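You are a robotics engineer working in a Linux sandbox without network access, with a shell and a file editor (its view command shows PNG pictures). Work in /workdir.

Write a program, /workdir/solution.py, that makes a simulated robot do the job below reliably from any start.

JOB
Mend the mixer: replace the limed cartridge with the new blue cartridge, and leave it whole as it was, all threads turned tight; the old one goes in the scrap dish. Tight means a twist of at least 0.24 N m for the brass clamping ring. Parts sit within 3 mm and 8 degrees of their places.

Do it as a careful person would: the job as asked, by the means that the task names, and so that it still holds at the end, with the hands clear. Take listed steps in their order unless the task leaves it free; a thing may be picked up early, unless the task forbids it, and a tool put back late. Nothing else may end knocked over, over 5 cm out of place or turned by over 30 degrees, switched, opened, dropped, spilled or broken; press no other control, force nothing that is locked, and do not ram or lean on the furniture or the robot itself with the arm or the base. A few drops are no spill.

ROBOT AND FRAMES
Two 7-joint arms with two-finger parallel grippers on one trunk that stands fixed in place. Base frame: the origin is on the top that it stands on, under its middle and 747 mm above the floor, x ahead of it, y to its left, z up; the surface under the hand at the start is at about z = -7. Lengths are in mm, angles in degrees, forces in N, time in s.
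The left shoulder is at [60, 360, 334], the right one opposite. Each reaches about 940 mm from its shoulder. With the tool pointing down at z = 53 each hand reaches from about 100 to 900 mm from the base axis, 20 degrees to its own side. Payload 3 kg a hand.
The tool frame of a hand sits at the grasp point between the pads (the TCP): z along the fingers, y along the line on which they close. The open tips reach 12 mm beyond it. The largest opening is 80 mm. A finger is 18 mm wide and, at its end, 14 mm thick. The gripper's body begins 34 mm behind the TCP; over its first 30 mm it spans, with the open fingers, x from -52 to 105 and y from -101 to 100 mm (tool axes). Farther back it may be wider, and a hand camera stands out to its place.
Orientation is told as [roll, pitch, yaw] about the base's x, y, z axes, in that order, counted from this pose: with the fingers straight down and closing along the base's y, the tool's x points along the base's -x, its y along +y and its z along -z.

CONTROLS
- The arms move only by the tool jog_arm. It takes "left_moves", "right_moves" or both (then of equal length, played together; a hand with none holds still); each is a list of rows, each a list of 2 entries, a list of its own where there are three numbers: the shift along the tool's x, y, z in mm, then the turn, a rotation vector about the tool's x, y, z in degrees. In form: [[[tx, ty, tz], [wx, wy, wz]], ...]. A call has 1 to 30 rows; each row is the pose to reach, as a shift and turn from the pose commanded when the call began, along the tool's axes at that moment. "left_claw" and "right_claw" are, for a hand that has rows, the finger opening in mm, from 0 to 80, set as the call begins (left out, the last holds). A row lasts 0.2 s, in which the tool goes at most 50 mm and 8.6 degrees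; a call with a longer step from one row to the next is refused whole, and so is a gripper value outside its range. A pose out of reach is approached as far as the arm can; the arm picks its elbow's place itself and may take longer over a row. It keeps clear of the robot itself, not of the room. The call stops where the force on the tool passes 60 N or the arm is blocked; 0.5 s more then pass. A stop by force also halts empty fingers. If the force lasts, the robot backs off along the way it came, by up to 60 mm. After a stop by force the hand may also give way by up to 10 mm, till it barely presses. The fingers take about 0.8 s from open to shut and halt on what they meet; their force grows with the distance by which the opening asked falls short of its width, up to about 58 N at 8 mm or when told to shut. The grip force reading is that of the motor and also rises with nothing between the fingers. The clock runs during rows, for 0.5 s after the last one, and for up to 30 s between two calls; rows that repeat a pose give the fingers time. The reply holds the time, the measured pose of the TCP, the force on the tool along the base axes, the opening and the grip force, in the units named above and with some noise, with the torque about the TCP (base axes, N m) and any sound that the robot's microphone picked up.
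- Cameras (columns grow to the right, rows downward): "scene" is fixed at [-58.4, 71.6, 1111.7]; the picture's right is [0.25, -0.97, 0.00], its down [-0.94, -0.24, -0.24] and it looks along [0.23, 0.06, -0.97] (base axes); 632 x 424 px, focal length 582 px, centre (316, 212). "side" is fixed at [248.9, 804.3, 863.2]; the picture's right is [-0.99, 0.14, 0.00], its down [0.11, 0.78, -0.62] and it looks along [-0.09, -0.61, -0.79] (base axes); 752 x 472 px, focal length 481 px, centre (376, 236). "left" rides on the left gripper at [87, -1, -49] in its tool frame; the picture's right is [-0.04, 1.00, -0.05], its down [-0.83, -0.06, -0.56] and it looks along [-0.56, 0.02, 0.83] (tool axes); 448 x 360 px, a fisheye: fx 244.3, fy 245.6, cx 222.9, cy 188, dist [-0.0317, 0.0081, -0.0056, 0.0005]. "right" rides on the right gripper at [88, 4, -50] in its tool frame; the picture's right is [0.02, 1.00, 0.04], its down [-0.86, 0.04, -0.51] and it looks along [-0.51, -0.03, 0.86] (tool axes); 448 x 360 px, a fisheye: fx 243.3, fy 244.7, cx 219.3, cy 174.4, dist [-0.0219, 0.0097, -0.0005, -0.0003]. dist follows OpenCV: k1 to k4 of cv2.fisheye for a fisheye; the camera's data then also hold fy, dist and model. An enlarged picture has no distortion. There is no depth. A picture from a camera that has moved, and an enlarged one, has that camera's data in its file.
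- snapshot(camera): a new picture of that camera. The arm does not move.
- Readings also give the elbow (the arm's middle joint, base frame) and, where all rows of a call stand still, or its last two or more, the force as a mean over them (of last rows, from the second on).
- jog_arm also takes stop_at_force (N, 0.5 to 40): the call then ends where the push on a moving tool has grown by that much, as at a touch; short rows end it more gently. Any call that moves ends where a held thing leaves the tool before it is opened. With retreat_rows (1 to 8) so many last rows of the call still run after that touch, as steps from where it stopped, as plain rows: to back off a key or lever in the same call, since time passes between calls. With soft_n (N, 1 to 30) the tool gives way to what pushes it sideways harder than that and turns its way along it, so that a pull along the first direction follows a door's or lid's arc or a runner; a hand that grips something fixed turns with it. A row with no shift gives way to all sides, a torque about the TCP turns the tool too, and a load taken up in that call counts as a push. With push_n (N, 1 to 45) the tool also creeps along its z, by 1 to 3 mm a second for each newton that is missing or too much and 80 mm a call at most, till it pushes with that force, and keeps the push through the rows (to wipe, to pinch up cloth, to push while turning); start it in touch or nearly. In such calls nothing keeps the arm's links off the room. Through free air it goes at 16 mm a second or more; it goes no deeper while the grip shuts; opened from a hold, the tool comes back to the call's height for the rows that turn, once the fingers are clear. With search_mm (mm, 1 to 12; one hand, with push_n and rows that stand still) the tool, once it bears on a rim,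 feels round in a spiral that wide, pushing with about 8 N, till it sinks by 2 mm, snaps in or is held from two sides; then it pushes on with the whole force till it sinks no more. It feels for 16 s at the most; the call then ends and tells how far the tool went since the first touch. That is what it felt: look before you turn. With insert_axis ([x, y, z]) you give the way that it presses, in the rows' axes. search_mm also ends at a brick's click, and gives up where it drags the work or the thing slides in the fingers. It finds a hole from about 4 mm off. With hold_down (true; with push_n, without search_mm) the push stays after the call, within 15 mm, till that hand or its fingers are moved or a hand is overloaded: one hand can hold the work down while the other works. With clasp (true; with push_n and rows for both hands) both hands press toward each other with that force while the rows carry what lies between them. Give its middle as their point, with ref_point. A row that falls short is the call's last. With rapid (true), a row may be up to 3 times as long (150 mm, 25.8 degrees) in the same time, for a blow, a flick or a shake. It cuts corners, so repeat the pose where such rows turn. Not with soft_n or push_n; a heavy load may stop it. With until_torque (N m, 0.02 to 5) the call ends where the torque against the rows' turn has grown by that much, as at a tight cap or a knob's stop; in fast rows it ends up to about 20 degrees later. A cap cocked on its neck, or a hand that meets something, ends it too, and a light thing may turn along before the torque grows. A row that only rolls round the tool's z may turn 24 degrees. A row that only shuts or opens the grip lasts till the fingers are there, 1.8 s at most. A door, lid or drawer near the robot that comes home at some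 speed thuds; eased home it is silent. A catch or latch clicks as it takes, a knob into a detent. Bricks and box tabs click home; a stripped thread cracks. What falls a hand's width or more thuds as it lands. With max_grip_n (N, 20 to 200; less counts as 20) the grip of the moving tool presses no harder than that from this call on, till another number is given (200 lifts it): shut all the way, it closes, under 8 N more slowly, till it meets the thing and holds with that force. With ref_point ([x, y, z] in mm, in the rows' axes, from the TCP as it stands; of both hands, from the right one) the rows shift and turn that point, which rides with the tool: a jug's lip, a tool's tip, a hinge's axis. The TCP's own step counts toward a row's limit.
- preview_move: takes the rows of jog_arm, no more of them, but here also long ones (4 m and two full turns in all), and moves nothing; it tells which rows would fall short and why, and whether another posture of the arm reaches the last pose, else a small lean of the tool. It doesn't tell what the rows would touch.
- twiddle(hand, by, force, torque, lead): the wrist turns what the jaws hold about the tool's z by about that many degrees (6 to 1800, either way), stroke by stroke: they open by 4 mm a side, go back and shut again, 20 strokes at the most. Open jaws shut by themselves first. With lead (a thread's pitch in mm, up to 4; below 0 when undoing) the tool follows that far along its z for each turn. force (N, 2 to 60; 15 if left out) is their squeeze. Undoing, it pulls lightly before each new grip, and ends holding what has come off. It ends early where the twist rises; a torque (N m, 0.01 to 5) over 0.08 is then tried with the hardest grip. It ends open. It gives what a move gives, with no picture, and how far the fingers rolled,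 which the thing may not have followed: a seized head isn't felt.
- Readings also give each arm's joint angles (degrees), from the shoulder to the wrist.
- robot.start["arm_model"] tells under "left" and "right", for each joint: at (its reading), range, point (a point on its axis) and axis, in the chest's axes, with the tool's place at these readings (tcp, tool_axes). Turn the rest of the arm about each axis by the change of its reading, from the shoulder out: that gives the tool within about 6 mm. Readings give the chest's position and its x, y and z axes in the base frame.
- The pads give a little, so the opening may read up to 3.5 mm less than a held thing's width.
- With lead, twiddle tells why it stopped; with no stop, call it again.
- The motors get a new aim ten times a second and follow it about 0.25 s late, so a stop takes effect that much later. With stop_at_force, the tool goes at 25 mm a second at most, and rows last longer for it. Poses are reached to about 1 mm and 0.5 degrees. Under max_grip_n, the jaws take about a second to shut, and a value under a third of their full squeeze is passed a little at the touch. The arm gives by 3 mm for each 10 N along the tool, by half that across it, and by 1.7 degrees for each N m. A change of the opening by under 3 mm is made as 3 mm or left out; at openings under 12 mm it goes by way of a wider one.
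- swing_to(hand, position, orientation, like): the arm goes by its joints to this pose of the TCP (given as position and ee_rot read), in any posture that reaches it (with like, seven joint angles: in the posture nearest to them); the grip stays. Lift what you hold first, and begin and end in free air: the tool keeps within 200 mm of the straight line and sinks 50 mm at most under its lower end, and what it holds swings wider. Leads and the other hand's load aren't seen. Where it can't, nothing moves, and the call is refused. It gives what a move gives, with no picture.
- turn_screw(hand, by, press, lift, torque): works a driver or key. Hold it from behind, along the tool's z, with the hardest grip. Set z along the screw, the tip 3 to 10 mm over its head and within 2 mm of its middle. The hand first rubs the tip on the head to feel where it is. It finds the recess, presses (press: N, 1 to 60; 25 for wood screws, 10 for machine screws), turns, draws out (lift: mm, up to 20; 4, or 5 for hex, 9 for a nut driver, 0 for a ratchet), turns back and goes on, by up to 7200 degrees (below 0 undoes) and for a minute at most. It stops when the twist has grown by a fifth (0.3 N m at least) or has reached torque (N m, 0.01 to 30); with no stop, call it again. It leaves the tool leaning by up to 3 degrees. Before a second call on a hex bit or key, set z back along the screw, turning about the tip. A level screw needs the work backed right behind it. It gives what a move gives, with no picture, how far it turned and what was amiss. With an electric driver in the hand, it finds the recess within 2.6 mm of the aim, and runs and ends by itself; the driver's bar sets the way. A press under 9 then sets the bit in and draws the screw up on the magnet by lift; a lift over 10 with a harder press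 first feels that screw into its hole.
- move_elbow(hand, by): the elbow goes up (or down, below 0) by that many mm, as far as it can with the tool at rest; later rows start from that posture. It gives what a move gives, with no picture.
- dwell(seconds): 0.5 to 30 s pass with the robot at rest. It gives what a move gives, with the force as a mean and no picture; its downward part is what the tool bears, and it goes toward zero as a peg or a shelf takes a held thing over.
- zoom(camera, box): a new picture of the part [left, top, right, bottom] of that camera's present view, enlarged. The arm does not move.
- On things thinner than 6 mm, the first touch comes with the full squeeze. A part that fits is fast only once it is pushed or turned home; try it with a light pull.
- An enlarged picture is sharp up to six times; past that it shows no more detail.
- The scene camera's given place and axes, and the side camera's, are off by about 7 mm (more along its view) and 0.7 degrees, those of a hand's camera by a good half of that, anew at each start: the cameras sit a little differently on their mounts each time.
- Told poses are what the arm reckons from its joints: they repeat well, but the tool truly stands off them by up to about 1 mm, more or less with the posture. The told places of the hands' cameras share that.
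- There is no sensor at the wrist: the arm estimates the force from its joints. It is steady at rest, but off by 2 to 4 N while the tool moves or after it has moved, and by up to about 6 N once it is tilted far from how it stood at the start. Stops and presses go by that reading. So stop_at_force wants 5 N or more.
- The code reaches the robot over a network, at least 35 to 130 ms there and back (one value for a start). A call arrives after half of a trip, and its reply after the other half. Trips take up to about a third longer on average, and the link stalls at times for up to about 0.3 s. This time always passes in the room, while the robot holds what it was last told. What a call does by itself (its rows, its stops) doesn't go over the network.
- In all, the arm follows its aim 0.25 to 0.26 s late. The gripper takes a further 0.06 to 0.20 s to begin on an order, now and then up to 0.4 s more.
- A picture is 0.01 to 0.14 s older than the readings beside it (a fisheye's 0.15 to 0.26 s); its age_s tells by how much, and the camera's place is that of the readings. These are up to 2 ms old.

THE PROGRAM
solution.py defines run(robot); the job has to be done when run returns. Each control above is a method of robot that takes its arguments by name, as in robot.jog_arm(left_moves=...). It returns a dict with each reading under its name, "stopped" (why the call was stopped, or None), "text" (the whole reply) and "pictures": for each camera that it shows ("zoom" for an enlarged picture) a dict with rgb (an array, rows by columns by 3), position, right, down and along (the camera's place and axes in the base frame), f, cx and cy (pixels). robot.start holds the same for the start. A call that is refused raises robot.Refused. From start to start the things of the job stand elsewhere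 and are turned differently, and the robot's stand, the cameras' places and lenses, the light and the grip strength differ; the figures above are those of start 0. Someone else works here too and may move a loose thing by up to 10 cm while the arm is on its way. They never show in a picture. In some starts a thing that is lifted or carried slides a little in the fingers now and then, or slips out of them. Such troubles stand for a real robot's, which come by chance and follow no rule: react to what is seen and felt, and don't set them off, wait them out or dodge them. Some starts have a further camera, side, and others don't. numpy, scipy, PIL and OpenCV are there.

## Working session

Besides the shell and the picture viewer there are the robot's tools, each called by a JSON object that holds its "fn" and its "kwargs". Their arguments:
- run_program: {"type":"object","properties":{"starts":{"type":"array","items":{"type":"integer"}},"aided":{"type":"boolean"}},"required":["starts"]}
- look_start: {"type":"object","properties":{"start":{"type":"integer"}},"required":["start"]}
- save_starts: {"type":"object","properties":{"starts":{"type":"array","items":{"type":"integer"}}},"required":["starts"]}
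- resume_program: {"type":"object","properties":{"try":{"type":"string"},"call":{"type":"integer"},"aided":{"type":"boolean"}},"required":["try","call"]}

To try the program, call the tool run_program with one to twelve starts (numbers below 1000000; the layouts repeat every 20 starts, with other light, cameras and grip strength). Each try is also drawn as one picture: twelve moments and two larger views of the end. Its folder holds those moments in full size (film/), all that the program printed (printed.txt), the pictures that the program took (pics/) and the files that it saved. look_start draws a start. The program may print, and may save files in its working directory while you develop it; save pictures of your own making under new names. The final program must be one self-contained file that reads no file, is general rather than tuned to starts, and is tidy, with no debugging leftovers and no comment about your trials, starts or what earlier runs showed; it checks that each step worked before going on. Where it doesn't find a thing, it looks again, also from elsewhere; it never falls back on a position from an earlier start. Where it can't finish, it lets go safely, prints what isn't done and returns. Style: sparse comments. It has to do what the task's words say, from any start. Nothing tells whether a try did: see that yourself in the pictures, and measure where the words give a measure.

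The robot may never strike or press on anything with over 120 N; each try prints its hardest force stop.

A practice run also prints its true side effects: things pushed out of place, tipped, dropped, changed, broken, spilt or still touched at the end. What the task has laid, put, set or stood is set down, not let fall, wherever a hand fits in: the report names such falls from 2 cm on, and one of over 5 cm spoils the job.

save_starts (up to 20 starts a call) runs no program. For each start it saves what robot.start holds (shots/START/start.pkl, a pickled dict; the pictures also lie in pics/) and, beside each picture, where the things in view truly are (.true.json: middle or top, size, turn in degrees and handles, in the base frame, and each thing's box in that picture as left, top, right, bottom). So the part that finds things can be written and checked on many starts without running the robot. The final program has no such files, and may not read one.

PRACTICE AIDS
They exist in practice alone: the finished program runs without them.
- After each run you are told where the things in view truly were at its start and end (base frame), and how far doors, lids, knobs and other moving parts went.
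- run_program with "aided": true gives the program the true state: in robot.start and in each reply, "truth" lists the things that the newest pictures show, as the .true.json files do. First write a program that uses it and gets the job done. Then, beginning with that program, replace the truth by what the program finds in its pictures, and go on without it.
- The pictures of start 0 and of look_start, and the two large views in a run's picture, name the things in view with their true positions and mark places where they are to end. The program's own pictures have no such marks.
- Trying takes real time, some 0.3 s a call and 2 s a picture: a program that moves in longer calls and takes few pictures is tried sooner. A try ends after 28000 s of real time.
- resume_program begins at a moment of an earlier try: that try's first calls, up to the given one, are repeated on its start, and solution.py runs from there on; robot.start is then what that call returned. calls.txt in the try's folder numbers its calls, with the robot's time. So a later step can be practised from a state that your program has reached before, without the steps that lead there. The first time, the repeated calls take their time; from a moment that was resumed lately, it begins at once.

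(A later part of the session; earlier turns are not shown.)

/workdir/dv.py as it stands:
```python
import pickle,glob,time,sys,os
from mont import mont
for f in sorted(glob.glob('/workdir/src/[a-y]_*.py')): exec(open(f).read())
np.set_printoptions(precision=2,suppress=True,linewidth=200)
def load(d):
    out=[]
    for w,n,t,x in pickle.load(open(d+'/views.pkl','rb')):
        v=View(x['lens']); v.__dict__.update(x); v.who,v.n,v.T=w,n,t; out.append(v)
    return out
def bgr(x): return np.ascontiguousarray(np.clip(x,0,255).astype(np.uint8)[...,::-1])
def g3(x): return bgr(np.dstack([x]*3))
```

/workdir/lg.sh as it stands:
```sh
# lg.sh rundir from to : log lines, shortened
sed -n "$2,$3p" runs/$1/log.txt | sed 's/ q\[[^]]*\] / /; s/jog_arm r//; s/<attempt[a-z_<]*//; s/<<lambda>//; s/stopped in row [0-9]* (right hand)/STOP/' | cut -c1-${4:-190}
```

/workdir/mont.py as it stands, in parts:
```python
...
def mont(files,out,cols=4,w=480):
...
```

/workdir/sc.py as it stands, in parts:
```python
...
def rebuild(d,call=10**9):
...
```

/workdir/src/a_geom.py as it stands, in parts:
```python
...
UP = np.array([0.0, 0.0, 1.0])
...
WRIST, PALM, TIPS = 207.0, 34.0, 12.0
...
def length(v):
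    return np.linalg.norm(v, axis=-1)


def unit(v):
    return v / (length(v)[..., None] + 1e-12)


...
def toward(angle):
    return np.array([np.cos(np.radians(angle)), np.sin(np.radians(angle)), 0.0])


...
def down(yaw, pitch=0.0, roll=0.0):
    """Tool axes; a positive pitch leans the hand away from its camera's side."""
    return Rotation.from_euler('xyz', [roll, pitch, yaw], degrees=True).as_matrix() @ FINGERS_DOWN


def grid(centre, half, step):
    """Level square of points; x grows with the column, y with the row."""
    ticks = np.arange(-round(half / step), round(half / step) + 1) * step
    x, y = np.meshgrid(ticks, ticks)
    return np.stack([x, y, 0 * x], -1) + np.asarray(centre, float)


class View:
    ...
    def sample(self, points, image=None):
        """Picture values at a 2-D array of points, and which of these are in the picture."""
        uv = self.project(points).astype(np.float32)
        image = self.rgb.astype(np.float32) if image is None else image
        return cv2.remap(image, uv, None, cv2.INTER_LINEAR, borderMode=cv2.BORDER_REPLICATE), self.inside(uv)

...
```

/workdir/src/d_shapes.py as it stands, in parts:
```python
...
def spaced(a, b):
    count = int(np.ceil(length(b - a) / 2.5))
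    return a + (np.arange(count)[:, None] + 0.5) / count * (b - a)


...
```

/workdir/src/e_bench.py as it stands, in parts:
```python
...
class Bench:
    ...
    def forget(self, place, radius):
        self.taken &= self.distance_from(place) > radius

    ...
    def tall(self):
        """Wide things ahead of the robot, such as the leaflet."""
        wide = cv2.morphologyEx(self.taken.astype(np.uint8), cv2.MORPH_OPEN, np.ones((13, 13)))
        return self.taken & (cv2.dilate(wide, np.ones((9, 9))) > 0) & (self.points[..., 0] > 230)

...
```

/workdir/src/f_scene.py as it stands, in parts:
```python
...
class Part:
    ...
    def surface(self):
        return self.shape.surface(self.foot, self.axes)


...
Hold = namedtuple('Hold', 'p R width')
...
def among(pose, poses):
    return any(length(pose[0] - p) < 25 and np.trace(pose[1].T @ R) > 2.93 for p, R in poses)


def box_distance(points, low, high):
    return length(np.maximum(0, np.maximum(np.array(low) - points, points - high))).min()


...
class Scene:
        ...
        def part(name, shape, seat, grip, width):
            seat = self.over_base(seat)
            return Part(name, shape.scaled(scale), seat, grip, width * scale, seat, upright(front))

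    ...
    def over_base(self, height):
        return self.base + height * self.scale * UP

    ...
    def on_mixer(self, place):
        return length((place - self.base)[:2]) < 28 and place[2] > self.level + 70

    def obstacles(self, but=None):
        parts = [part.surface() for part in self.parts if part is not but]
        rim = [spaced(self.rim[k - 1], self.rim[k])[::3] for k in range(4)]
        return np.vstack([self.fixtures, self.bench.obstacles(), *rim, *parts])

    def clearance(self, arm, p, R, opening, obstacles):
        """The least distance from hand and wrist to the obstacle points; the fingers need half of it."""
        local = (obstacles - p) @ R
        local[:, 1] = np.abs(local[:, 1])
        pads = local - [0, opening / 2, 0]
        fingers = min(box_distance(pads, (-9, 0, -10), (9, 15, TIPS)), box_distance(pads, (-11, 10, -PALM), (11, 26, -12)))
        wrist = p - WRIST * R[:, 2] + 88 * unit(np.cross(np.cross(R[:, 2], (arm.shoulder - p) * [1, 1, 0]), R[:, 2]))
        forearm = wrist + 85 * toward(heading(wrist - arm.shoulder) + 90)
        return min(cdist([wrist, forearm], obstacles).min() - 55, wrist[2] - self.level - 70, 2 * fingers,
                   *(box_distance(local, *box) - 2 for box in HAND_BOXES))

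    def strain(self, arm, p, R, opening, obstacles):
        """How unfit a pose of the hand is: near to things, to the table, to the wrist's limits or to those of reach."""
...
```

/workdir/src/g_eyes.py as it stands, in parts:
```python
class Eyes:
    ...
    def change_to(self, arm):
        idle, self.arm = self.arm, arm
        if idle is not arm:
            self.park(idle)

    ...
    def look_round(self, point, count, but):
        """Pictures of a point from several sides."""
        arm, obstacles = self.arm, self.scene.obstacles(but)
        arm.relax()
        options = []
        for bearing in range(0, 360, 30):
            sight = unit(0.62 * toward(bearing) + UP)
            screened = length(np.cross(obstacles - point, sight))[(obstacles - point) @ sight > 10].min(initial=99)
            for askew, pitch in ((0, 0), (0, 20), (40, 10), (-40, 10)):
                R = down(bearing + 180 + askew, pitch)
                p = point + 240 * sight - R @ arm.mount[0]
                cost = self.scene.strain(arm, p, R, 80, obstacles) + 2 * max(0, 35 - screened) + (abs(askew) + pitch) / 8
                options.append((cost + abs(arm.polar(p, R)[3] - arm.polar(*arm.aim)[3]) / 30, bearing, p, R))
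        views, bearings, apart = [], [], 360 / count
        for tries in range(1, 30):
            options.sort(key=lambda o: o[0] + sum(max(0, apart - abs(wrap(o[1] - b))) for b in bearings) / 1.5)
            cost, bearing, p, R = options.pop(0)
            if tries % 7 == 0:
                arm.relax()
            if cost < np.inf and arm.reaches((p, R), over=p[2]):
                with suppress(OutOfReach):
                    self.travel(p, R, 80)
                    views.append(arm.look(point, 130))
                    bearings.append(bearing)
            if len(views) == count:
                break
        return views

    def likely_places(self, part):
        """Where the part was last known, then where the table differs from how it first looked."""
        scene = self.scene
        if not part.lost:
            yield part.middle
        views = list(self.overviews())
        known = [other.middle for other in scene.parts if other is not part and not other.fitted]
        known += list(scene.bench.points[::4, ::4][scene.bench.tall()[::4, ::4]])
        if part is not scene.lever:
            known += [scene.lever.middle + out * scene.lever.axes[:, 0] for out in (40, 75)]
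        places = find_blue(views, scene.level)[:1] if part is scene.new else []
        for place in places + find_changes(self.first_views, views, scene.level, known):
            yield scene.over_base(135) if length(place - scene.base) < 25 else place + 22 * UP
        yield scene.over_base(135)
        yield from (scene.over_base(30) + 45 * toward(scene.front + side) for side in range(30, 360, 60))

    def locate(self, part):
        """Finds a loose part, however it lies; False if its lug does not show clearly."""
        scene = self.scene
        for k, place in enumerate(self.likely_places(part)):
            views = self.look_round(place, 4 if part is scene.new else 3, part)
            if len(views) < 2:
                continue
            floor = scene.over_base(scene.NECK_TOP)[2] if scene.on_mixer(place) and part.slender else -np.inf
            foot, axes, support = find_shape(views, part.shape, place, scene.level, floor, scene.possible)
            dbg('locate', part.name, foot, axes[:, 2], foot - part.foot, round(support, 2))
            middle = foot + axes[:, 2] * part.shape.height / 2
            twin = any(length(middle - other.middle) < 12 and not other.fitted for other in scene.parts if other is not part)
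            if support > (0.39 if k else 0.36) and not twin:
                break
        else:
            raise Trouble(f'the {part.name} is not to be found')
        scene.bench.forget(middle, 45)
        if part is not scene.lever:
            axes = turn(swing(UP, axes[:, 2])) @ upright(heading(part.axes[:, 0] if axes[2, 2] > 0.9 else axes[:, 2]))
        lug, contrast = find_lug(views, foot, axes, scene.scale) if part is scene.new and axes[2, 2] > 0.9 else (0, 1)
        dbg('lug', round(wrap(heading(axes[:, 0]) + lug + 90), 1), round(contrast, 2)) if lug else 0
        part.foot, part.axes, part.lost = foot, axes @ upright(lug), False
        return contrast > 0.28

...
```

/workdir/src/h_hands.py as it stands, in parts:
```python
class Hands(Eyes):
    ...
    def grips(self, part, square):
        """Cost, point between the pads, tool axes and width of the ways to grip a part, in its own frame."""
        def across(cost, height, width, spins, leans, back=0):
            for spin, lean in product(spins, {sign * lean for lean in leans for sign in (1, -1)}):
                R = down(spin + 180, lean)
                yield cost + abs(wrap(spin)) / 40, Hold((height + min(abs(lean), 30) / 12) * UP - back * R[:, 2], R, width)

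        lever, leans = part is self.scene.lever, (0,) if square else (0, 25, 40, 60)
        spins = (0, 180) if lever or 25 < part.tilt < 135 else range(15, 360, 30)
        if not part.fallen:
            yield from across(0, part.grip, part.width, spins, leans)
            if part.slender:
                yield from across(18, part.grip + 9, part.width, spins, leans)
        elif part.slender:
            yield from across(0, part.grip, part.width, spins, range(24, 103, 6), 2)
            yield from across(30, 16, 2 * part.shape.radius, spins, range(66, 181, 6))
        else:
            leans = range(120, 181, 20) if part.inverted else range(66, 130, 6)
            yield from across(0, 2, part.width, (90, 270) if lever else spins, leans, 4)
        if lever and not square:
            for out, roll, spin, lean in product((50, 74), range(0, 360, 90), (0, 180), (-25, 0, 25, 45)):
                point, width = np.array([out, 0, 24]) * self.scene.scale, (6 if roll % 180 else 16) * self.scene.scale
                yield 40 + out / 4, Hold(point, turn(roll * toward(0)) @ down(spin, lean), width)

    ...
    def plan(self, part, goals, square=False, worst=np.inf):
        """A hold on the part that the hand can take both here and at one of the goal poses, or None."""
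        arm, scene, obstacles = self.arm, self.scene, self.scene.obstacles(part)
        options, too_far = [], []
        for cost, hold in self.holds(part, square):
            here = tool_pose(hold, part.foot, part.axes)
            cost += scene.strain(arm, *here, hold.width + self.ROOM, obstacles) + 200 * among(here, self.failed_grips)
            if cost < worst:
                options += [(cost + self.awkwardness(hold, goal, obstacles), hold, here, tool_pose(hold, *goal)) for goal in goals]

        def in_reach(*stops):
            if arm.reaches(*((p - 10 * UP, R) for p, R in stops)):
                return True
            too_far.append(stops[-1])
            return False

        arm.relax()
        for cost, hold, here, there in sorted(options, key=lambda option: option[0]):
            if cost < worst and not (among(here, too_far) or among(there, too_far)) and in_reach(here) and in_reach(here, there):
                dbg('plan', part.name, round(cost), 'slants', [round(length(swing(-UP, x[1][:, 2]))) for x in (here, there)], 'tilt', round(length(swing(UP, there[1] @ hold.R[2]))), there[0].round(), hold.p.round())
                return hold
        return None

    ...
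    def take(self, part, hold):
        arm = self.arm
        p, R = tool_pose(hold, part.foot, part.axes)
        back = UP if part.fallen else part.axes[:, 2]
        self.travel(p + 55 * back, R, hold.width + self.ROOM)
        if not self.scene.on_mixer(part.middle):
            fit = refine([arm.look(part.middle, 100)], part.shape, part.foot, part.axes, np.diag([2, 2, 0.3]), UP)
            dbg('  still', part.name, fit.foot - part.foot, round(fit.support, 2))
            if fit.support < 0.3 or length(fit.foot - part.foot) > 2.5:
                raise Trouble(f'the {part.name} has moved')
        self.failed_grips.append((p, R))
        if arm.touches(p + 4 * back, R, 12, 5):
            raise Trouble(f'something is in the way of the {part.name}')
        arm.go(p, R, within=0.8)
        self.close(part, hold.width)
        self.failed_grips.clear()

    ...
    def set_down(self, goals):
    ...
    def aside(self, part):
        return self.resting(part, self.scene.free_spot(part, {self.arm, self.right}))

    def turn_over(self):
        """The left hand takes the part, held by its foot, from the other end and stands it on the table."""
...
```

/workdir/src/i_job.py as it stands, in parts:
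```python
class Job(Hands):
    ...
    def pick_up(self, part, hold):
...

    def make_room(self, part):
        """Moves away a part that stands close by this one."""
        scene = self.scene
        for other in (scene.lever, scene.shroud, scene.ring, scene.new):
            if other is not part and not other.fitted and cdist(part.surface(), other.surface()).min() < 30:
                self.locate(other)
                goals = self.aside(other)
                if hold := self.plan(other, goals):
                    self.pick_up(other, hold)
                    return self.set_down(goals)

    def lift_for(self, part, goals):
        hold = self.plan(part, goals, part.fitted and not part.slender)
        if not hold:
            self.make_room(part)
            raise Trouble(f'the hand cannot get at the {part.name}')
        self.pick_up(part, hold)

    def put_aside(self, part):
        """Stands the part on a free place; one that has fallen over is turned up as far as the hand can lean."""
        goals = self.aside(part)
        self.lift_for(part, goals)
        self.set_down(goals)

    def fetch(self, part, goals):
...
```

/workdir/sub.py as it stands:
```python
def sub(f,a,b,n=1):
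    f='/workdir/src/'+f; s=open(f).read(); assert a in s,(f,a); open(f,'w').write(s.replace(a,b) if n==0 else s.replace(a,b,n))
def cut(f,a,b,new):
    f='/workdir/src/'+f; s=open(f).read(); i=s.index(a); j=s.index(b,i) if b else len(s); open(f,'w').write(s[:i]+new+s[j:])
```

{"fn": "run_program", "kwargs": {"starts": [74,75,76,77], "aided": true}}

```text
start 74: the program ran to its end; ended at 1452 s after 914 calls; force stops 0; side effects: mixer worn was dropped, not set down; picture: runs/058_start74/film.png
truly, at the start (base frame, mm): blue cartridge middle [246.0, 14.0, 31.0], turned 141.0 degrees; chrome shroud middle [249.0, 159.0, 110.0], turned -78.0 degrees; mixer lever middle [218.0, 152.0, 141.0], turned -78.0 degrees; scrap dish top [141.0, -28.0, -1.0], turned -2.0 degrees; basin mixer leaflet middle [484.0, 434.0, 134.0], turned -82.0 degrees
truly, at the end (base frame, mm): blue cartridge middle [219.0, -27.0, 8.0], turned -173.0 degrees; brass clamping ring middle [340.0, -165.0, 1.0], turned -120.0 degrees; chrome shroud middle [360.0, -55.0, 6.0], turned -90.0 degrees; mixer lever middle [457.0, 34.0, 8.0], turned -90.0 degrees; limed cartridge middle [43.0, 123.0, 9.0], turned -102.0 degrees; scrap dish top [128.0, -30.0, -1.0], turned 0.0 degrees; red scrap dish middle [128.0, -30.0, 6.0], turned 0.0 degrees
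lever FAIL sh ri old FAIL bl blue  FAIL
calls 914 time 1452.1

start 75: the program ran to its end; ended at 802 s after 552 calls; force stops 0; side effects: mixer worn was dropped, not set down; picture: runs/058_start75/film.png
truly, at the start (base frame, mm): blue cartridge middle [244.0, 222.0, 34.0], turned -56.0 degrees; chrome shroud middle [302.0, 143.0, 113.0], turned -85.0 degrees; mixer lever middle [270.0, 140.0, 146.0], turned -85.0 degrees; scrap dish top [128.0, -185.0, 1.0], turned -125.0 degrees; basin mixer leaflet middle [570.0, 455.0, 134.0], turned -80.0 degrees
truly, at the end (base frame, mm): blue cartridge middle [222.0, 187.0, 9.0], turned -21.0 degrees; brass clamping ring middle [461.0, -41.0, 3.0], turned 161.0 degrees; chrome shroud middle [450.0, 70.0, 9.0], turned -105.0 degrees; mixer lever middle [317.0, -18.0, 10.0], turned -85.0 degrees; limed cartridge middle [105.0, -176.0, 12.0], turned -56.0 degrees; scrap dish top [127.0, -187.0, 1.0], turned -123.0 degrees; red scrap dish middle [127.0, -187.0, 7.0], turned -123.0 degrees
le sh ri old bl blue  FAIL
calls 552 time 801.5

start 76: the program ran to its end; ended at 1480 s after 883 calls; force stops 0; side effects: mixer worn was dropped, not set down; picture: runs/058_start76/film.png
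truly, at the start (base frame, mm): blue cartridge middle [216.0, -183.0, 35.0], turned -141.0 degrees; chrome shroud middle [294.0, 3.0, 118.0], turned -83.0 degrees; mixer lever middle [260.0, -1.0, 151.0], turned -83.0 degrees; scrap dish top [114.0, -98.0, 1.0], turned -179.0 degrees; basin mixer leaflet middle [550.0, 327.0, 122.0], turned -62.0 degrees
truly, at the end (base frame, mm): blue cartridge middle [450.0, -48.0, 35.0], turned -157.0 degrees; brass clamping ring middle [351.0, -164.0, 3.0], turned -111.0 degrees; chrome shroud middle [466.0, -184.0, 9.0], turned -91.0 degrees; mixer lever middle [292.0, 161.0, 10.0], turned -82.0 degrees; limed cartridge middle [151.0, -310.0, 9.0], turned 0.0 degrees; scrap dish top [114.0, -98.0, 1.0], turned -179.0 degrees; red scrap dish middle [114.0, -98.0, 7.0], turned -179.0 degrees; basin mixer leaflet middle [550.0, 327.0, 122.0], turned -62.0 degrees
le sh ri old FAIL bl bl
calls 883 time 1479.8

start 77: the program ran to its end; ended at 1967 s after 1163 calls; force stops 0; side effects: mixer worn was dropped, not set down; picture: runs/058_start77/film.png
truly, at the start (base frame, mm): blue cartridge middle [391.0, -10.0, 35.0], turned -31.0 degrees; chrome shroud middle [250.0, 28.0, 110.0], turned -76.0 degrees; mixer lever middle [220.0, 21.0, 141.0], turned -76.0 degrees; scrap dish top [226.0, -147.0, 3.0], turned -54.0 degrees; basin mixer leaflet middle [508.0, 320.0, 140.0], turned -85.0 degrees
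truly, at the end (base frame, mm): blue cartridge middle [451.0, 81.0, 13.0], turned 101.0 degrees; brass clamping ring middle [470.0, -120.0, 6.0], turned -51.0 degrees; chrome shroud middle [361.0, -140.0, 11.0], turned 22.0 degrees; mixer lever middle [220.0, 188.0, 12.0], turned -76.0 degrees; limed cartridge middle [265.0, -77.0, 11.0], turned 55.0 degrees; scrap dish top [226.0, -148.0, 3.0], turned -53.0 degrees; basin mixer leaflet middle [509.0, 321.0, 140.0], turned -85.0 degrees; red scrap dish middle [226.0, -148.0, 10.0], turned -53.0 degrees
le shrou FAIL ri old FAIL bl blue  FAIL
calls 1163 time 1966.8
```

```bash
cd /workdir; for s in 74 75 76 77; do python3 ev.py 058_start$s '' 7; done
```

```text
== 058_start74
63/51 DROP lever [392 69 193]
85/70 locate lever [423 129 19] [0 0 -1] 0.53 T [455 134 8] y-82 t180
88/72 plan lever 369 slants [20, 20] tilt 180 [426 35 20] [0 1 1]
132/105 locate lever [424 35 19] [0 0 -1] 0.51 T [456 34 8] y-91 t180
135/107 plan lever 362 slants [0, 0] tilt 180 [425 35 20] [0 0 0]
179/138 locate lever [424 34 19] [0 0 -1] 0.52 T [457 35 8] y-90 t180
182/140 plan lever 362 slants [1, 0] tilt 180 [425 35 20] [0 0 0]
   ... 35 725/530 FAIL lever
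986/721 DROP limed [171 36 185]
1020/753 locate limed [8.1 132 6.6] [1 -0.2 0] 0.43 T [43 123 9] y-102 t90 (14 sh)
1029/760 ! hand cannot get at limed
1057/787 locate limed [7.9 132 6.5] [1 -0.2 0] 0.47 T [43 123 9] y-102 t90 (15 sh)
1066/794 ! hand cannot get at limed
1070/797 FAIL old
   ... 6 1070/797 FAIL old
1112/824 DROP blue [249 159 183]
1135/846 locate blue [209 8.7 19] [0.3 -0.9 -0.3] 0.32 T [219 -27 8] y-173 t90
1152/862 locate blue [216 10 7.5] [0.1 -1 -0] 0.47 T [219 -27 8] y-173 t90
1155/864 plan blue 258 slants [1, 0] tilt 90 [255 -14 9] [-2 0 18]
1168/869 ! something is in way of blue
1189/884 locate blue [216 9.9 7.4] [0.1 -1 -0] 0.47 T [219 -27 8] y-173 t90
1192/886 plan blue 270 slants [19, 18] tilt 90 [270 13 11] [-4 0 18]
   ... 12 1239/914 FAIL blue
== 058_start75
561/411 DROP blue [245 222 172]
602/451 locate blue [236 219 9.6] [-0.4 -0.9 0] 0.5 T [222 187 9] y-21 t90 (7 sh)
605/453 ! hand cannot get at blue
668/515 locate blue [236 219 10] [-0.4 -0.9 -0] 0.47 T [222 187 9] y-21 t90 (26 sh)
669/515 ! hand cannot get at blue
704/549 locate blue [236 219 9.5] [-0.4 -0.9 -0] 0.47 T [222 187 9] y-21 t90 (13 sh)
705/549 ! hand cannot get at blue
   ... 8 709/552 FAIL blue
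== 058_start76
449/327 DROP limed [113 -98 196]
469/345 locate limed [293 3.1 132] [0 0 1] 0.0 T [151 -310 9] y0 t90
536/411 locate limed [279 11 -2.8] [0 0 1] 0.0 T [151 -310 9] y0 t90 (57 sh)
546/420 locate limed [429 -81 -1.9] [0 0 1] 0.2 T [151 -310 9] y0 t90
556/429 locate limed [357 -166 7.4] [-0.5 0.4 0.8] 0.27 T [151 -310 9] y0 t90
566/438 locate limed [293 3.1 132] [0 0 1] 0.0 T [151 -310 9] y0 t90
581/452 locate limed [255 -3.4 -2.8] [0 0 1] 0.0 T [151 -310 9] y0 t90
   ... 26 835/687 FAIL old
== 058_start77
168/127 DROP shroud [359 -139 169]
187/144 locate shroud [367 -128 22] [0 0 -1] 0.57 T [367 -129 11] y144 t180
192/148 plan shroud 361 slants [0, 0] tilt 180 [360 -140 21] [0 0 0]
228/175 locate shroud [359 -139 22] [0 0 -1] 0.67 T [360 -140 11] y146 t180
231/177 plan shroud 361 slants [0, 0] tilt 180 [360 -140 21] [0 0 0]
271/203 locate shroud [359 -140 22] [0 0 -1] 0.59 T [360 -140 11] y126 t180
276/207 plan shroud 362 slants [0, 0] tilt 180 [360 -140 21] [0 0 0]
   ... 37 847/605 FAIL shroud
1421/1002 DROP limed [248 -40 189]
1440/1019 locate limed [249 28 123] [0 0 1] 0.0 T [265 -77 11] y55 t90
1450/1028 locate limed [236 -55 12] [0.8 -0.6 -0] 0.45 T [265 -77 11] y55 t90
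1455/1031 plan limed 315 slants [14, 12] tilt 90 [213 -153 18] [-3 0 18]
1461/1035 ! something is in way of limed
1476/1049 locate limed [236 -55 12] [0.8 -0.6 0] 0.44 T [265 -77 11] y55 t90
1482/1053 plan limed 514 slants [0, 0] tilt 90 [236 -131 17] [-2 0 19]
   ... 9 1492/1060 FAIL old
1532/1088 DROP blue [249 29 180]
1547/1102 locate blue [484 87 10] [-1 -0.2 0] 0.52 T [451 81 13] y101 t90
1550/1104 plan blue 77 slants [29, 60] tilt 0 [404 -40 60] [-4 0 61]
1557/1109 ! something is in way of blue
1575/1126 locate blue [484 87 11] [-1 -0.2 0] 0.48 T [451 81 13] y101 t90
1578/1128 plan blue 278 slants [23, 66] tilt 0 [404 -40 60] [-4 0 61]
1589/1135 ! something is in way of blue
   ... 11 1622/1163 FAIL blue
```

```bash
cd /workdir && sh lg.sh 058_start77 1551 1557 200;  sh lg.sh 058_start77 1579 1589 170; sh lg.sh 058_start77 1456 1461 170; sh lg.sh 058_start74 1156 1168 170; grep "#### cap " runs/058_start7[47]/log.txt; python3 - <<'E'
from sc import *
ims=[]
for d,c in (('058_start74',753),('058_start74',862),('058_start75',451),('058_start77',1028),('058_start77',1102)):
    V=load('runs/'+d); ims+=[bgr(v.rgb) for v in [v for v in V if v.n<=c][-2:]]
V=load('runs/058_start76'); ims+=[bgr(v.rgb) for v in V if v.n>327 and v.who.startswith('overv')][:2]
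mont(ims,'/tmp/m.png',4,400)
E
```

```text
1105 travel<travel<take<pick_up  t1851.6 {'right_claw': 22.4} p[425.0, 75.4, 70.2] [-0.1, -29.0, 10.9] F[-2.8, 1.7, 0.6] Tz-0.1 w22.6/0.0  
1106 take<pick_up<lift_for<put_aside zoom
####   still blue cartridge [-0.6 -0.3  0.4] 0.57
1107 take<pick_up<lift_for<put_aside  t1855.0 {'stop_at_force': 12} p[424.6, 75.9, 29.5] [-0.1, -29.0, 10.9] F[-1.1, 1.6, -0.2] Tz-0.05 w22.6/0.3 STOP: the force on the tool changed by as much as was 
1108 take<pick_up<lift_for<put_aside  t1856.7 {'stop_at_force': 12} p[424.4, 75.6, 27.1] [0.2, -29.1, 10.7] F[-2.1, 1.4, -1.9] Tz0.0 w22.6/0.0 STOP: the force on the tool changed by as much as was ask
1109 take<pick_up<lift_for<put_aside  t1858.2 {'stop_at_force': 12} p[424.5, 76.3, 26.8] [-0.3, -29.2, 11.5] F[-4.1, 1.1, -1.3] Tz-0.02 w22.6/0.1 STOP: the force on the tool changed by as much as was 
#### ! get: something is in the way of the blue cartridge
1129 travel<travel<take<pick_up  t1902.2 {'right_claw': 22.4} p[425.7, 75.8, 70.6] [0.0, -23.4, 11.1] F[-3.7, 0.1, -0.1] Tz-0.2 w21.8/0.0  
1130 take<pick_up<lift_for<put_aside zoom
####   still blue cartridge [-0.2 -0.3  0.4] 0.62
1131 take<pick_up<lift_for<put_aside  t1905.7 {'stop_at_force': 12} p[425.5, 76.6, 28.6] [0.0, -23.4, 11.2] F[-3.8, 1.1, -0.7] Tz-0.02 w21.8/0.1 STOP: the force on the to
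1132 take<pick_up<lift_for<put_aside  t1907.3 {'stop_at_force': 12} p[424.4, 75.8, 26.1] [0.3, -23.5, 11.1] F[-4.1, 2.8, 0.1] Tz-0.04 w21.8/0.4 STOP: the force on the too
1133 take<pick_up<lift_for<put_aside  t1908.4 {'stop_at_force': 12} p[425.3, 75.0, 26.7] [0.2, -23.2, 10.9] F[-2.2, 2.1, -0.2] Tz-0.11 w21.8/0.1 STOP: the force on the to
        T basin mixer leaflet [509.0, 320.0, 140.0] y-85.0 t0 z[0.0, 280.0]
1134 take<pick_up<lift_for<put_aside  t1909.8 {'stop_at_force': 12} p[424.1, 76.6, 24.8] [-0.1, -23.4, 11.1] F[-2.5, 2.4, 0.6] Tz-0.22 w21.8/0.1 STOP: the force on the to
1135 take<pick_up<lift_for<put_aside  t1911.2 {'stop_at_force': 12} p[424.4, 76.4, 25.1] [-0.1, -23.5, 11.1] F[-3.0, 1.8, 1.9] Tz-0.23 w21.8/0.1 STOP: the force on the to
        T basin mixer leaflet [509.0, 321.0, 140.0] y-85.0 t0 z[0.0, 280.0]
#### ! get: something is in the way of the blue cartridge
1032 travel<travel<take<pick_up  t1728.2 {'right_claw': 37.7} p[251.6, -65.8, 70.4] [0.2, -13.8, 145.3] F[-2.9, 1.6, -1.7] Tz0.1 w38.2/0.0  
1033 take<pick_up<lift_for<scrap_old zoom
####   still limed cartridge [ 0.1  0.4 -0.3] 0.52
1034 take<pick_up<lift_for<scrap_old  t1731.3 {'stop_at_force': 12} p[251.6, -66.1, 34.8] [0.1, -13.8, 145.3] F[-3.0, 1.9, 0.4] Tz-0.03 w38.2/0.1 STOP: the force on the t
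1035 take<pick_up<lift_for<scrap_old  t1732.6 {'stop_at_force': 12} p[251.9, -65.8, 34.8] [-0.1, -13.8, 145.4] F[-2.8, 1.7, -0.5] Tz0.01 w38.2/0.1 STOP: the force on the 
#### ! scrap: something is in the way of the limed cartridge
865 travel<travel<take<pick_up  t1356.2 {'right_claw': 38.5} p[218.6, -7.6, 63.8] [0.0, -0.8, 97.2] F[1.4, 0.4, 0.4] Tz0.03 w38.6/0.0  
866 take<pick_up<lift_for<put_aside zoom
####   still blue cartridge [-0.2  0.1 -0.3] 0.59
867 take<pick_up<lift_for<put_aside  t1359.5 {'stop_at_force': 12} p[219.1, -7.9, 28.4] [0.1, -0.8, 97.2] F[0.6, 0.1, 2.2] Tz-0.06 w39.0/0.1 STOP: the force on the tool c
        T scrap dish [137.0, -27.0, -1.0] y-1.0 tNone zNone
        T red scrap dish [137.0, -27.0, 5.0] y-1.0 t0 z[-5.0, 16.0]
868 take<pick_up<lift_for<put_aside  t1361.0 {'stop_at_force': 12} p[219.0, -6.9, 28.1] [0.3, -0.8, 97.3] F[1.7, -0.8, 2.7] Tz-0.01 w38.6/0.0 STOP: the force on the tool 
        T scrap dish [137.0, -27.0, -1.0] y0.0 tNone zNone
        T red scrap dish [137.0, -27.0, 5.0] y0.0 t0 z[-5.0, 16.0]
869 take<pick_up<lift_for<put_aside  t1362.5 {'stop_at_force': 12} p[219.3, -7.0, 28.1] [0.2, -1.0, 97.4] F[1.7, -0.4, 2.4] Tz-0.02 w38.6/0.0 STOP: the force on the tool 
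        T scrap dish [138.0, -27.0, -1.0] y0.0 tNone zNone
        T red scrap dish [138.0, -27.0, 5.0] y0.0 t0 z[-5.0, 16.0]
#### ! get: something is in the way of the blue cartridge
runs/058_start74/log.txt:#### cap [249.5 158.9 154.6] 192.1 0.949 0.08 8
runs/058_start77/log.txt:#### cap [249.8  28.4 153.5] 193.6 0.919 0.79 8
```

View /tmp/m.png

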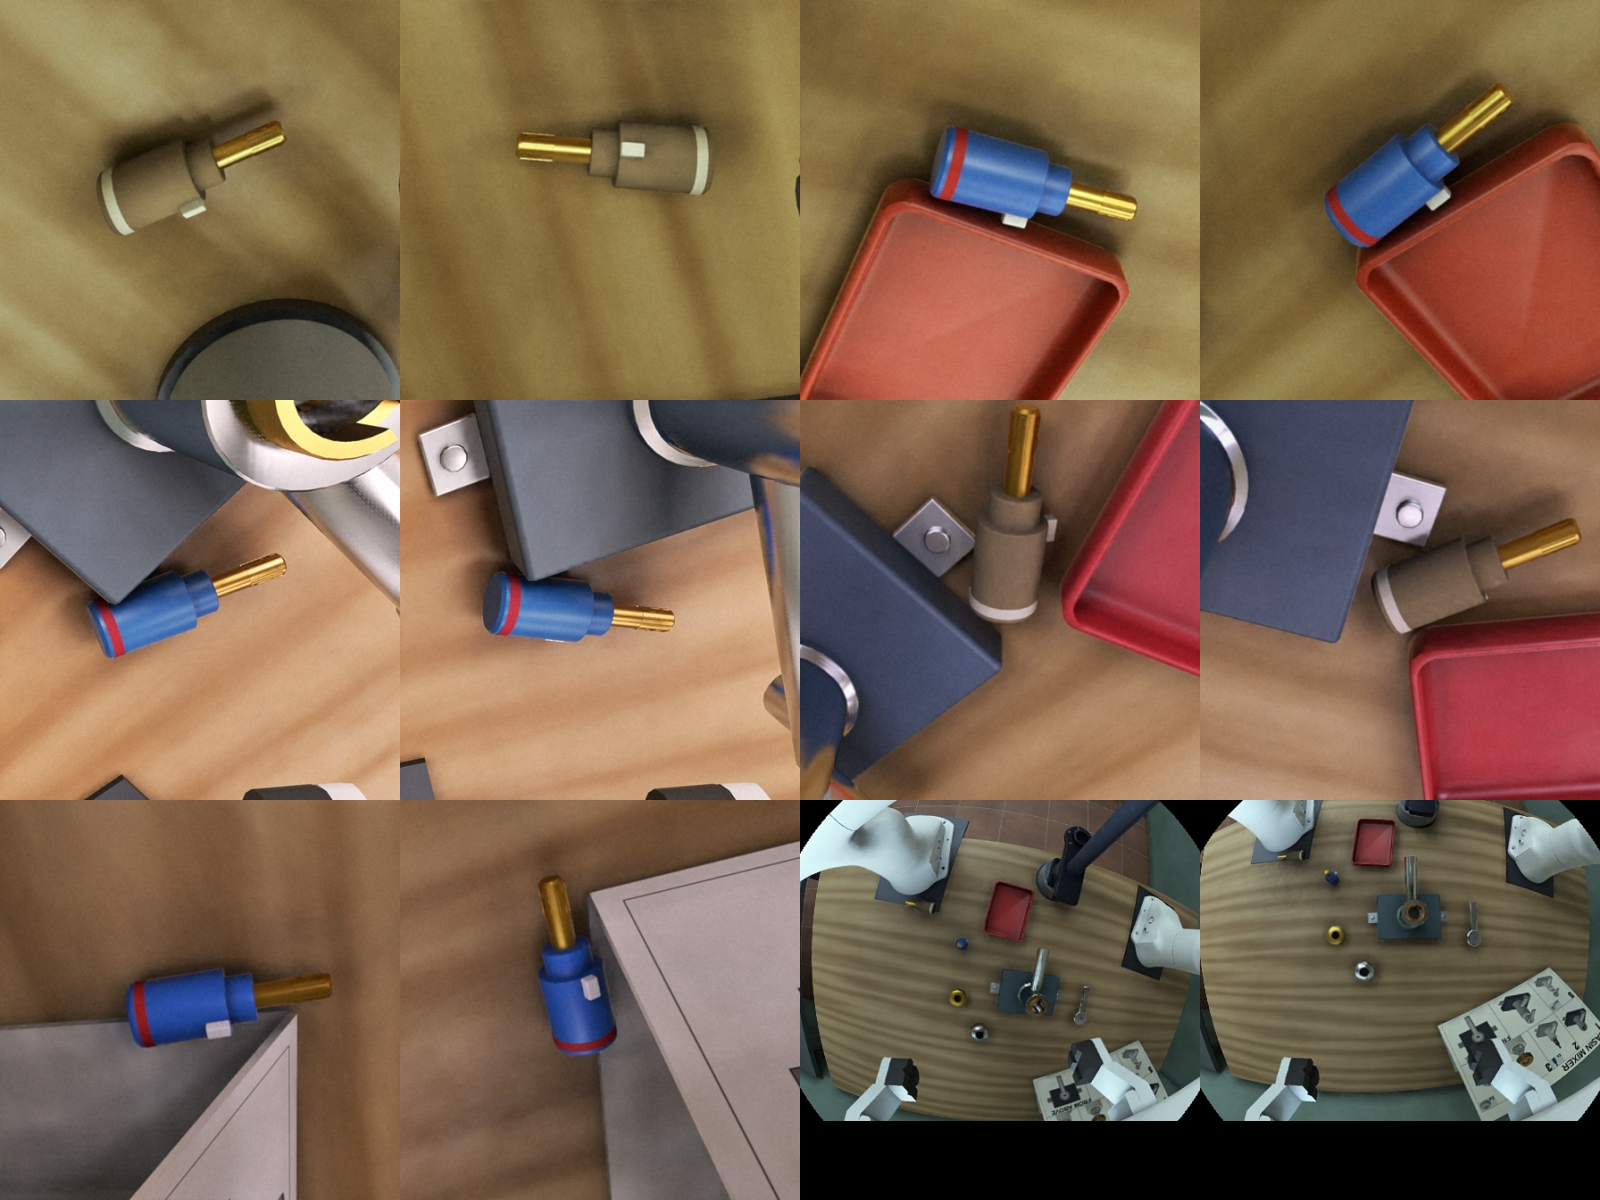

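```bash
cd /workdir && cat > /tmp/p.py <<'E'
import sys; sys.path.insert(0,'/workdir')
from sub import *
sub('h_hands.py','''            yield from across(30, 16, 2 * part.shape.radius, spins, range(66, 181, 6))
''','''            yield from across(30, 16, 2 * part.shape.radius, spins, range(66, 181, 6))
            for lean, side in product((0, 20, -20, 35, -35, 50, -50), (UP, -UP)):
                R = np.column_stack([np.cross(side, toward(lean)), side, toward(lean)])
                yield 50, Hold(23.5 * scale * UP - (TIPS + 4.8 * scale) * R[:, 2], R, 47 * scale)
''')
sub('h_hands.py','lever, leans = part is self.scene.lever, (0,)','scale, lever = self.scene.scale, part is self.scene.lever\n        leans = (0,)')
sub('h_hands.py','np.array([out, 0, 24]) * self.scene.scale, (6 if roll % 180 else 16) * self.scene.scale','np.array([out, 0, 24]) * scale, (6 if roll % 180 else 16) * scale')
sub('h_hands.py','+ 200 * among(here, self.failed_grips)\n','''
            cost += 250 * sum(length(here[0] - p) < 15 and abs(here[1][:, 1] @ R[:, 1]) > 0.8 for p, R in self.failed_grips)
''')
sub('h_hands.py','obstacles) \n','obstacles)\n')
sub('h_hands.py','        if not self.scene.on_mixer(part.middle):\n            fit =','        if arm is self.right and not self.scene.on_mixer(part.middle):\n            fit =')
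sub('f_scene.py','box_distance(pads, (-9, 0, -10)','box_distance(pads, (-9, -opening, -10)')
sub('f_scene.py','''        return np.vstack([self.fixtures, self.bench.obstacles(), *rim, *parts])''','''        return np.vstack([self.fixtures, self.bench.obstacles(), rim + 3 * UP, rim + 6 * unit(self.dish - rim) + 5 * UP, *parts])''')
sub('f_scene.py','rim = [spaced(self.rim[k - 1], self.rim[k])[::3] for k in range(4)]','rim = np.vstack([spaced(self.rim[k - 1], self.rim[k])[::3] for k in range(4)])')
sub('g_eyes.py','        scene.bench.forget(middle, 45)\n','        if part is scene.new and axes[2, 2] > 0.9 and not part.lost:\n            scene.bench.forget(middle, 45)\n')
sub('g_eyes.py','''            for askew, pitch in ((0, 0), (0, 20), (40, 10), (-40, 10)):
                R = down(bearing + 180 + askew, pitch)
                p = point + 240 * sight - R @ arm.mount[0]
                cost = self.scene.strain(arm, p, R, 80, obstacles) + 2 * max(0, 35 - screened) + (abs(askew) + pitch) / 8
''','''            for (askew, pitch), farther in product(((0, 0), (0, 20), (40, 10), (-40, 10), (180, 45)), (0, 170)):
                R = down(bearing + 180 + askew, pitch)
                p = point + (240 + farther) * sight - R @ arm.mount[0]
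                cost = (self.scene.strain(arm, p, R, 80, obstacles) + 2 * max(0, 35 - screened)
                        + (abs(askew) + pitch) / 8 + farther / 2)
''')
sub('g_eyes.py','for tries in range(1, 30):','for tries in range(1, 50):')
cut('i_job.py','    def make_room','    def lift_for','''    def make_room(self, part):
        """Moves away a part that stands close by this one, or else the part itself, with either hand."""
        scene = self.scene
        loose = [other for other in (scene.lever, scene.shroud, scene.ring, scene.new) if other is not part and not other.fitted]
        moves = [(self.right, other) for other in loose if cdist(part.surface(), other.surface()).min() < 30]
        for arm, thing in moves + [(self.right, part), (self.left, part)]:
            if thing is not part:
                self.locate(thing)
            self.change_to(arm)
            goals = self.aside(thing)
            if hold := self.plan(thing, goals, thing.fitted):
                self.pick_up(thing, hold)
                return self.set_down(goals)

''')
sub('i_job.py','''        """Stands the part on a free place; one that has fallen over is turned up as far as the hand can lean."""
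        goals = self.aside(part)
        self.lift_for(part, goals)
        self.set_down(goals)
''','''        """Brings the part to a free place, and stands it up there if the grip allows."""
        goals = self.aside(part)
        self.lift_for(part, goals)
        if part.inverted and not part.slender and self.hold.R[2, 2] > 0.7:
            self.turn_over()
        else:
            self.set_down(goals)
''')
sub('g_eyes.py','''            yield scene.over_base(135) if length(place - scene.base) < 25 else place + 22 * UP
''','''            if length(place - scene.base) > 25:
                yield place + 22 * UP
''')
E
python3 /tmp/p.py; sh b.sh e.py
```

```text
(no output)
```

{"fn": "run_program", "kwargs": {"starts": [74,77], "aided": true}}

```text
start 74: the program ran to its end; ended at 934 s after 574 calls; force stops 0; side effects: mixer worn was dropped, not set down; picture: runs/059_start74/film.png
truly, at the start (base frame, mm): blue cartridge middle [246.0, 14.0, 31.0], turned 141.0 degrees; chrome shroud middle [249.0, 159.0, 110.0], turned -78.0 degrees; mixer lever middle [218.0, 152.0, 141.0], turned -78.0 degrees; scrap dish top [141.0, -28.0, -1.0], turned -2.0 degrees; basin mixer leaflet middle [484.0, 434.0, 134.0], turned -82.0 degrees
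truly, at the end (base frame, mm): blue cartridge middle [275.0, -3.0, 31.0], turned -180.0 degrees; brass clamping ring middle [345.0, -80.0, 1.0], turned -93.0 degrees; chrome shroud middle [380.0, 25.0, 6.0], turned -60.0 degrees; mixer lever middle [379.0, 163.0, 8.0], turned -32.0 degrees; limed cartridge middle [193.0, 100.0, 19.0], turned -90.0 degrees; scrap dish top [141.0, -28.0, -1.0], turned -2.0 degrees; red scrap dish middle [141.0, -28.0, 6.0], turned -2.0 degrees
lever OFF-FAIL sh ri old FAIL bl bl
calls 574 time 933.5

start 77: the program ran to its end; ended at 1341 s after 770 calls; force stops 1, the hardest at 60 N; side effects: none; picture: runs/059_start77/film.png
truly, at the start (base frame, mm): blue cartridge middle [391.0, -10.0, 35.0], turned -31.0 degrees; chrome shroud middle [250.0, 28.0, 110.0], turned -76.0 degrees; mixer lever middle [220.0, 21.0, 141.0], turned -76.0 degrees; scrap dish top [226.0, -147.0, 3.0], turned -54.0 degrees; basin mixer leaflet middle [508.0, 320.0, 140.0], turned -85.0 degrees
truly, at the end (base frame, mm): blue cartridge middle [218.0, -137.0, 14.0], turned -175.0 degrees; brass clamping ring middle [471.0, -119.0, 6.0], turned 116.0 degrees; chrome shroud middle [391.0, -153.0, 11.0], turned -69.0 degrees; mixer lever middle [219.0, 187.0, 12.0], turned -77.0 degrees; limed cartridge middle [386.0, -248.0, 35.0], turned 150.0 degrees; scrap dish top [233.0, -145.0, 3.0], turned -57.0 degrees; red scrap dish middle [233.0, -145.0, 10.0], turned -57.0 degrees
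le sh ri old bl bl
calls 770 time 1340.8
```

```bash
cd /workdir; python3 ev.py 059_start74 '' 7;  python3 ev.py 059_start77 limed 10;  python3 ev.py 059_start77 shroud 10; python3 ev.py 059_start77 blue 16 | tail -18; grep -n "passes\|passed\|over 60\|blocked" runs/059_start77/log.txt | cut -c1-260
```

```text
== 059_start74
64/51 DROP lever [390 67 193]
87/71 locate lever [362 136 19] [0 0 -1] 0.44 T [379 163 8] y-32 t180
90/73 ! hand cannot get at lever
111/93 locate lever [362 136 20] [0 0 -1] 0.49 T [379 163 8] y-32 t180 (6 sh)
114/95 ! hand cannot get at lever
119/99 FAIL lever
   ... 6 119/99 FAIL lever
468/360 DROP limed [170 35 185]
513/403 locate limed [272 228 55] [-0.5 0.2 -0.8] 0.27 T [196 98 20] y-76 t69 (21 sh)
523/412 locate limed [165 88 5.5] [0.9 0.3 0.4] 0.5 T [196 98 20] y-76 t69
527/414 ! hand cannot get at limed
542/428 locate limed [165 88 5.3] [0.9 0.3 0.4] 0.51 T [196 98 20] y-76 t69
547/431 ! hand cannot get at limed
552/435 FAIL old
   ... 7 552/435 FAIL old
== 059_start77
509/379 DROP limed [248 -40 189]
530/398 locate limed [434 -61 12] [-0.3 1 -0] 0.5 T [229 -197 19] y-42 t80
539/405 plan limed 347 slants [13, 12] tilt 90 [209 -159 19] [-3 0 18]
571/423 set 21
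572/423 ! something is under limed
611/447 locate limed [354 -266 11] [0.9 0.5 -0] 0.53 T [229 -196 19] y-42 t80
618/452 plan limed 208 slants [0, 0] tilt 90 [244 -138 18] [-2 0 59]
691/493 locate limed [220 -171 15] [-0.1 1 -0] 0.48 T [239 -193 19] y-41 t81
696/496 OK old
   ... 9 696/496 OK old
== 059_start77
253/197 DROP shroud [360 -140 169]
272/214 locate shroud [354 -120 0.7] [0 0 1] 0.52 T [355 -120 11] y-89 t0
282/223 locate shroud [354 -120 0.3] [0 0 1] 0.51 T [355 -120 11] y-89 t0
288/228 plan shroud 1 slants [0, 0] tilt 0 [250 28 116] [0 0 16]
301/235 OK shroud
   ... 5 301/235 OK shroud
750/546 plan blue 302 slants [9, 0] tilt 90 [378 -262 28] [-16 0 21]
799/578 locate blue [415 -232 11] [-0.9 -0.5 -0] 0.5 T [218 -137 14] y-175 t90
802/580 plan blue 5 slants [6, 84] tilt 0 [388 -250 59] [-3 0 60]
845/610 locate blue [384 -250 0.2] [0 0 1] 0.58 T [218 -137 14] y-175 t90
849/612 plan blue 0 slants [0, 0] tilt 0 [250 28 133] [0 0 57]
861/619 OK blue
   ... 9 861/619 OK blue
871/623 DROP blue [267 12 181]
893/644 locate blue [220 -172 16] [-0.1 1 -0] 0.51 T [218 -137 14] y-175 t90
912/662 locate blue [384 -156 -0.7] [0 0 1] 0.25 T [218 -137 14] y-175 t90 (6 sh)
927/676 locate blue [233 32 -0] [0 0 1] 0.0 T [218 -137 14] y-175 t90
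941/689 locate blue [220 -172 15] [-0.1 1 -0] 0.49 T [218 -137 14] y-175 t90
958/705 locate blue [352 -132 11] [0.1 -1 0] 0.44 T [218 -137 14] y-175 t90
965/711 plan blue 5 slants [11, 78] tilt 0 [386 -248 60] [-3 0 60]
1015/746 locate blue [385 -250 -0] [0 0 1] 0.59 T [218 -137 14] y-175 t90
1020/749 plan blue 3 slants [0, 0] tilt 0 [250 28 133] [0 0 57]
1033/757 OK blue
   ... 10 1033/757 OK blue
566:422 lower<set_down<scrap_old<attempt jog_arm r t614.6 {'stop_at_force': 10.0} p[214.7, -162.7, 40.4] [0.4, 11.8, 59.7] F[-1.9, 2.3, 0.6] Tz0.19 w22.2/43.7 q[106, 8, -45, 172, 25, 16, -24] stopped in row 4 (right hand): the force on the tool passed its limi
```

```bash
cd /workdir; cat > t34.py <<'E'
from sc import *
ims=[]
for d,c in (('059_start74',71),('059_start74',412),('058_start77',1102)):
    h,sc,arm,V=rebuild(d,c); b=sc.bench
    ov=[v for v in V if v.who.startswith('overv') and v.n<c][-3:]
    im=bgr(ov[2].sample(grid((300,0,sc.level),500,1.25))[0]); 
    for m,col in ((b.taken,(0,255,255)),(b.tall(),(0,0,255))):
        cs=cv2.findContours(m.astype(np.uint8),cv2.RETR_LIST,cv2.CHAIN_APPROX_NONE)[0]; cv2.drawContours(im,[x*4 for x in cs],-1,col,1)
    ims+=[im[200:800,100:700]]+[bgr(v.rgb) for v in [v for v in V if v.n<=c][-2:]]
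mont(ims,'/tmp/m.png',3,420)
E
python3 t34.py
```

```text
(no output)
```

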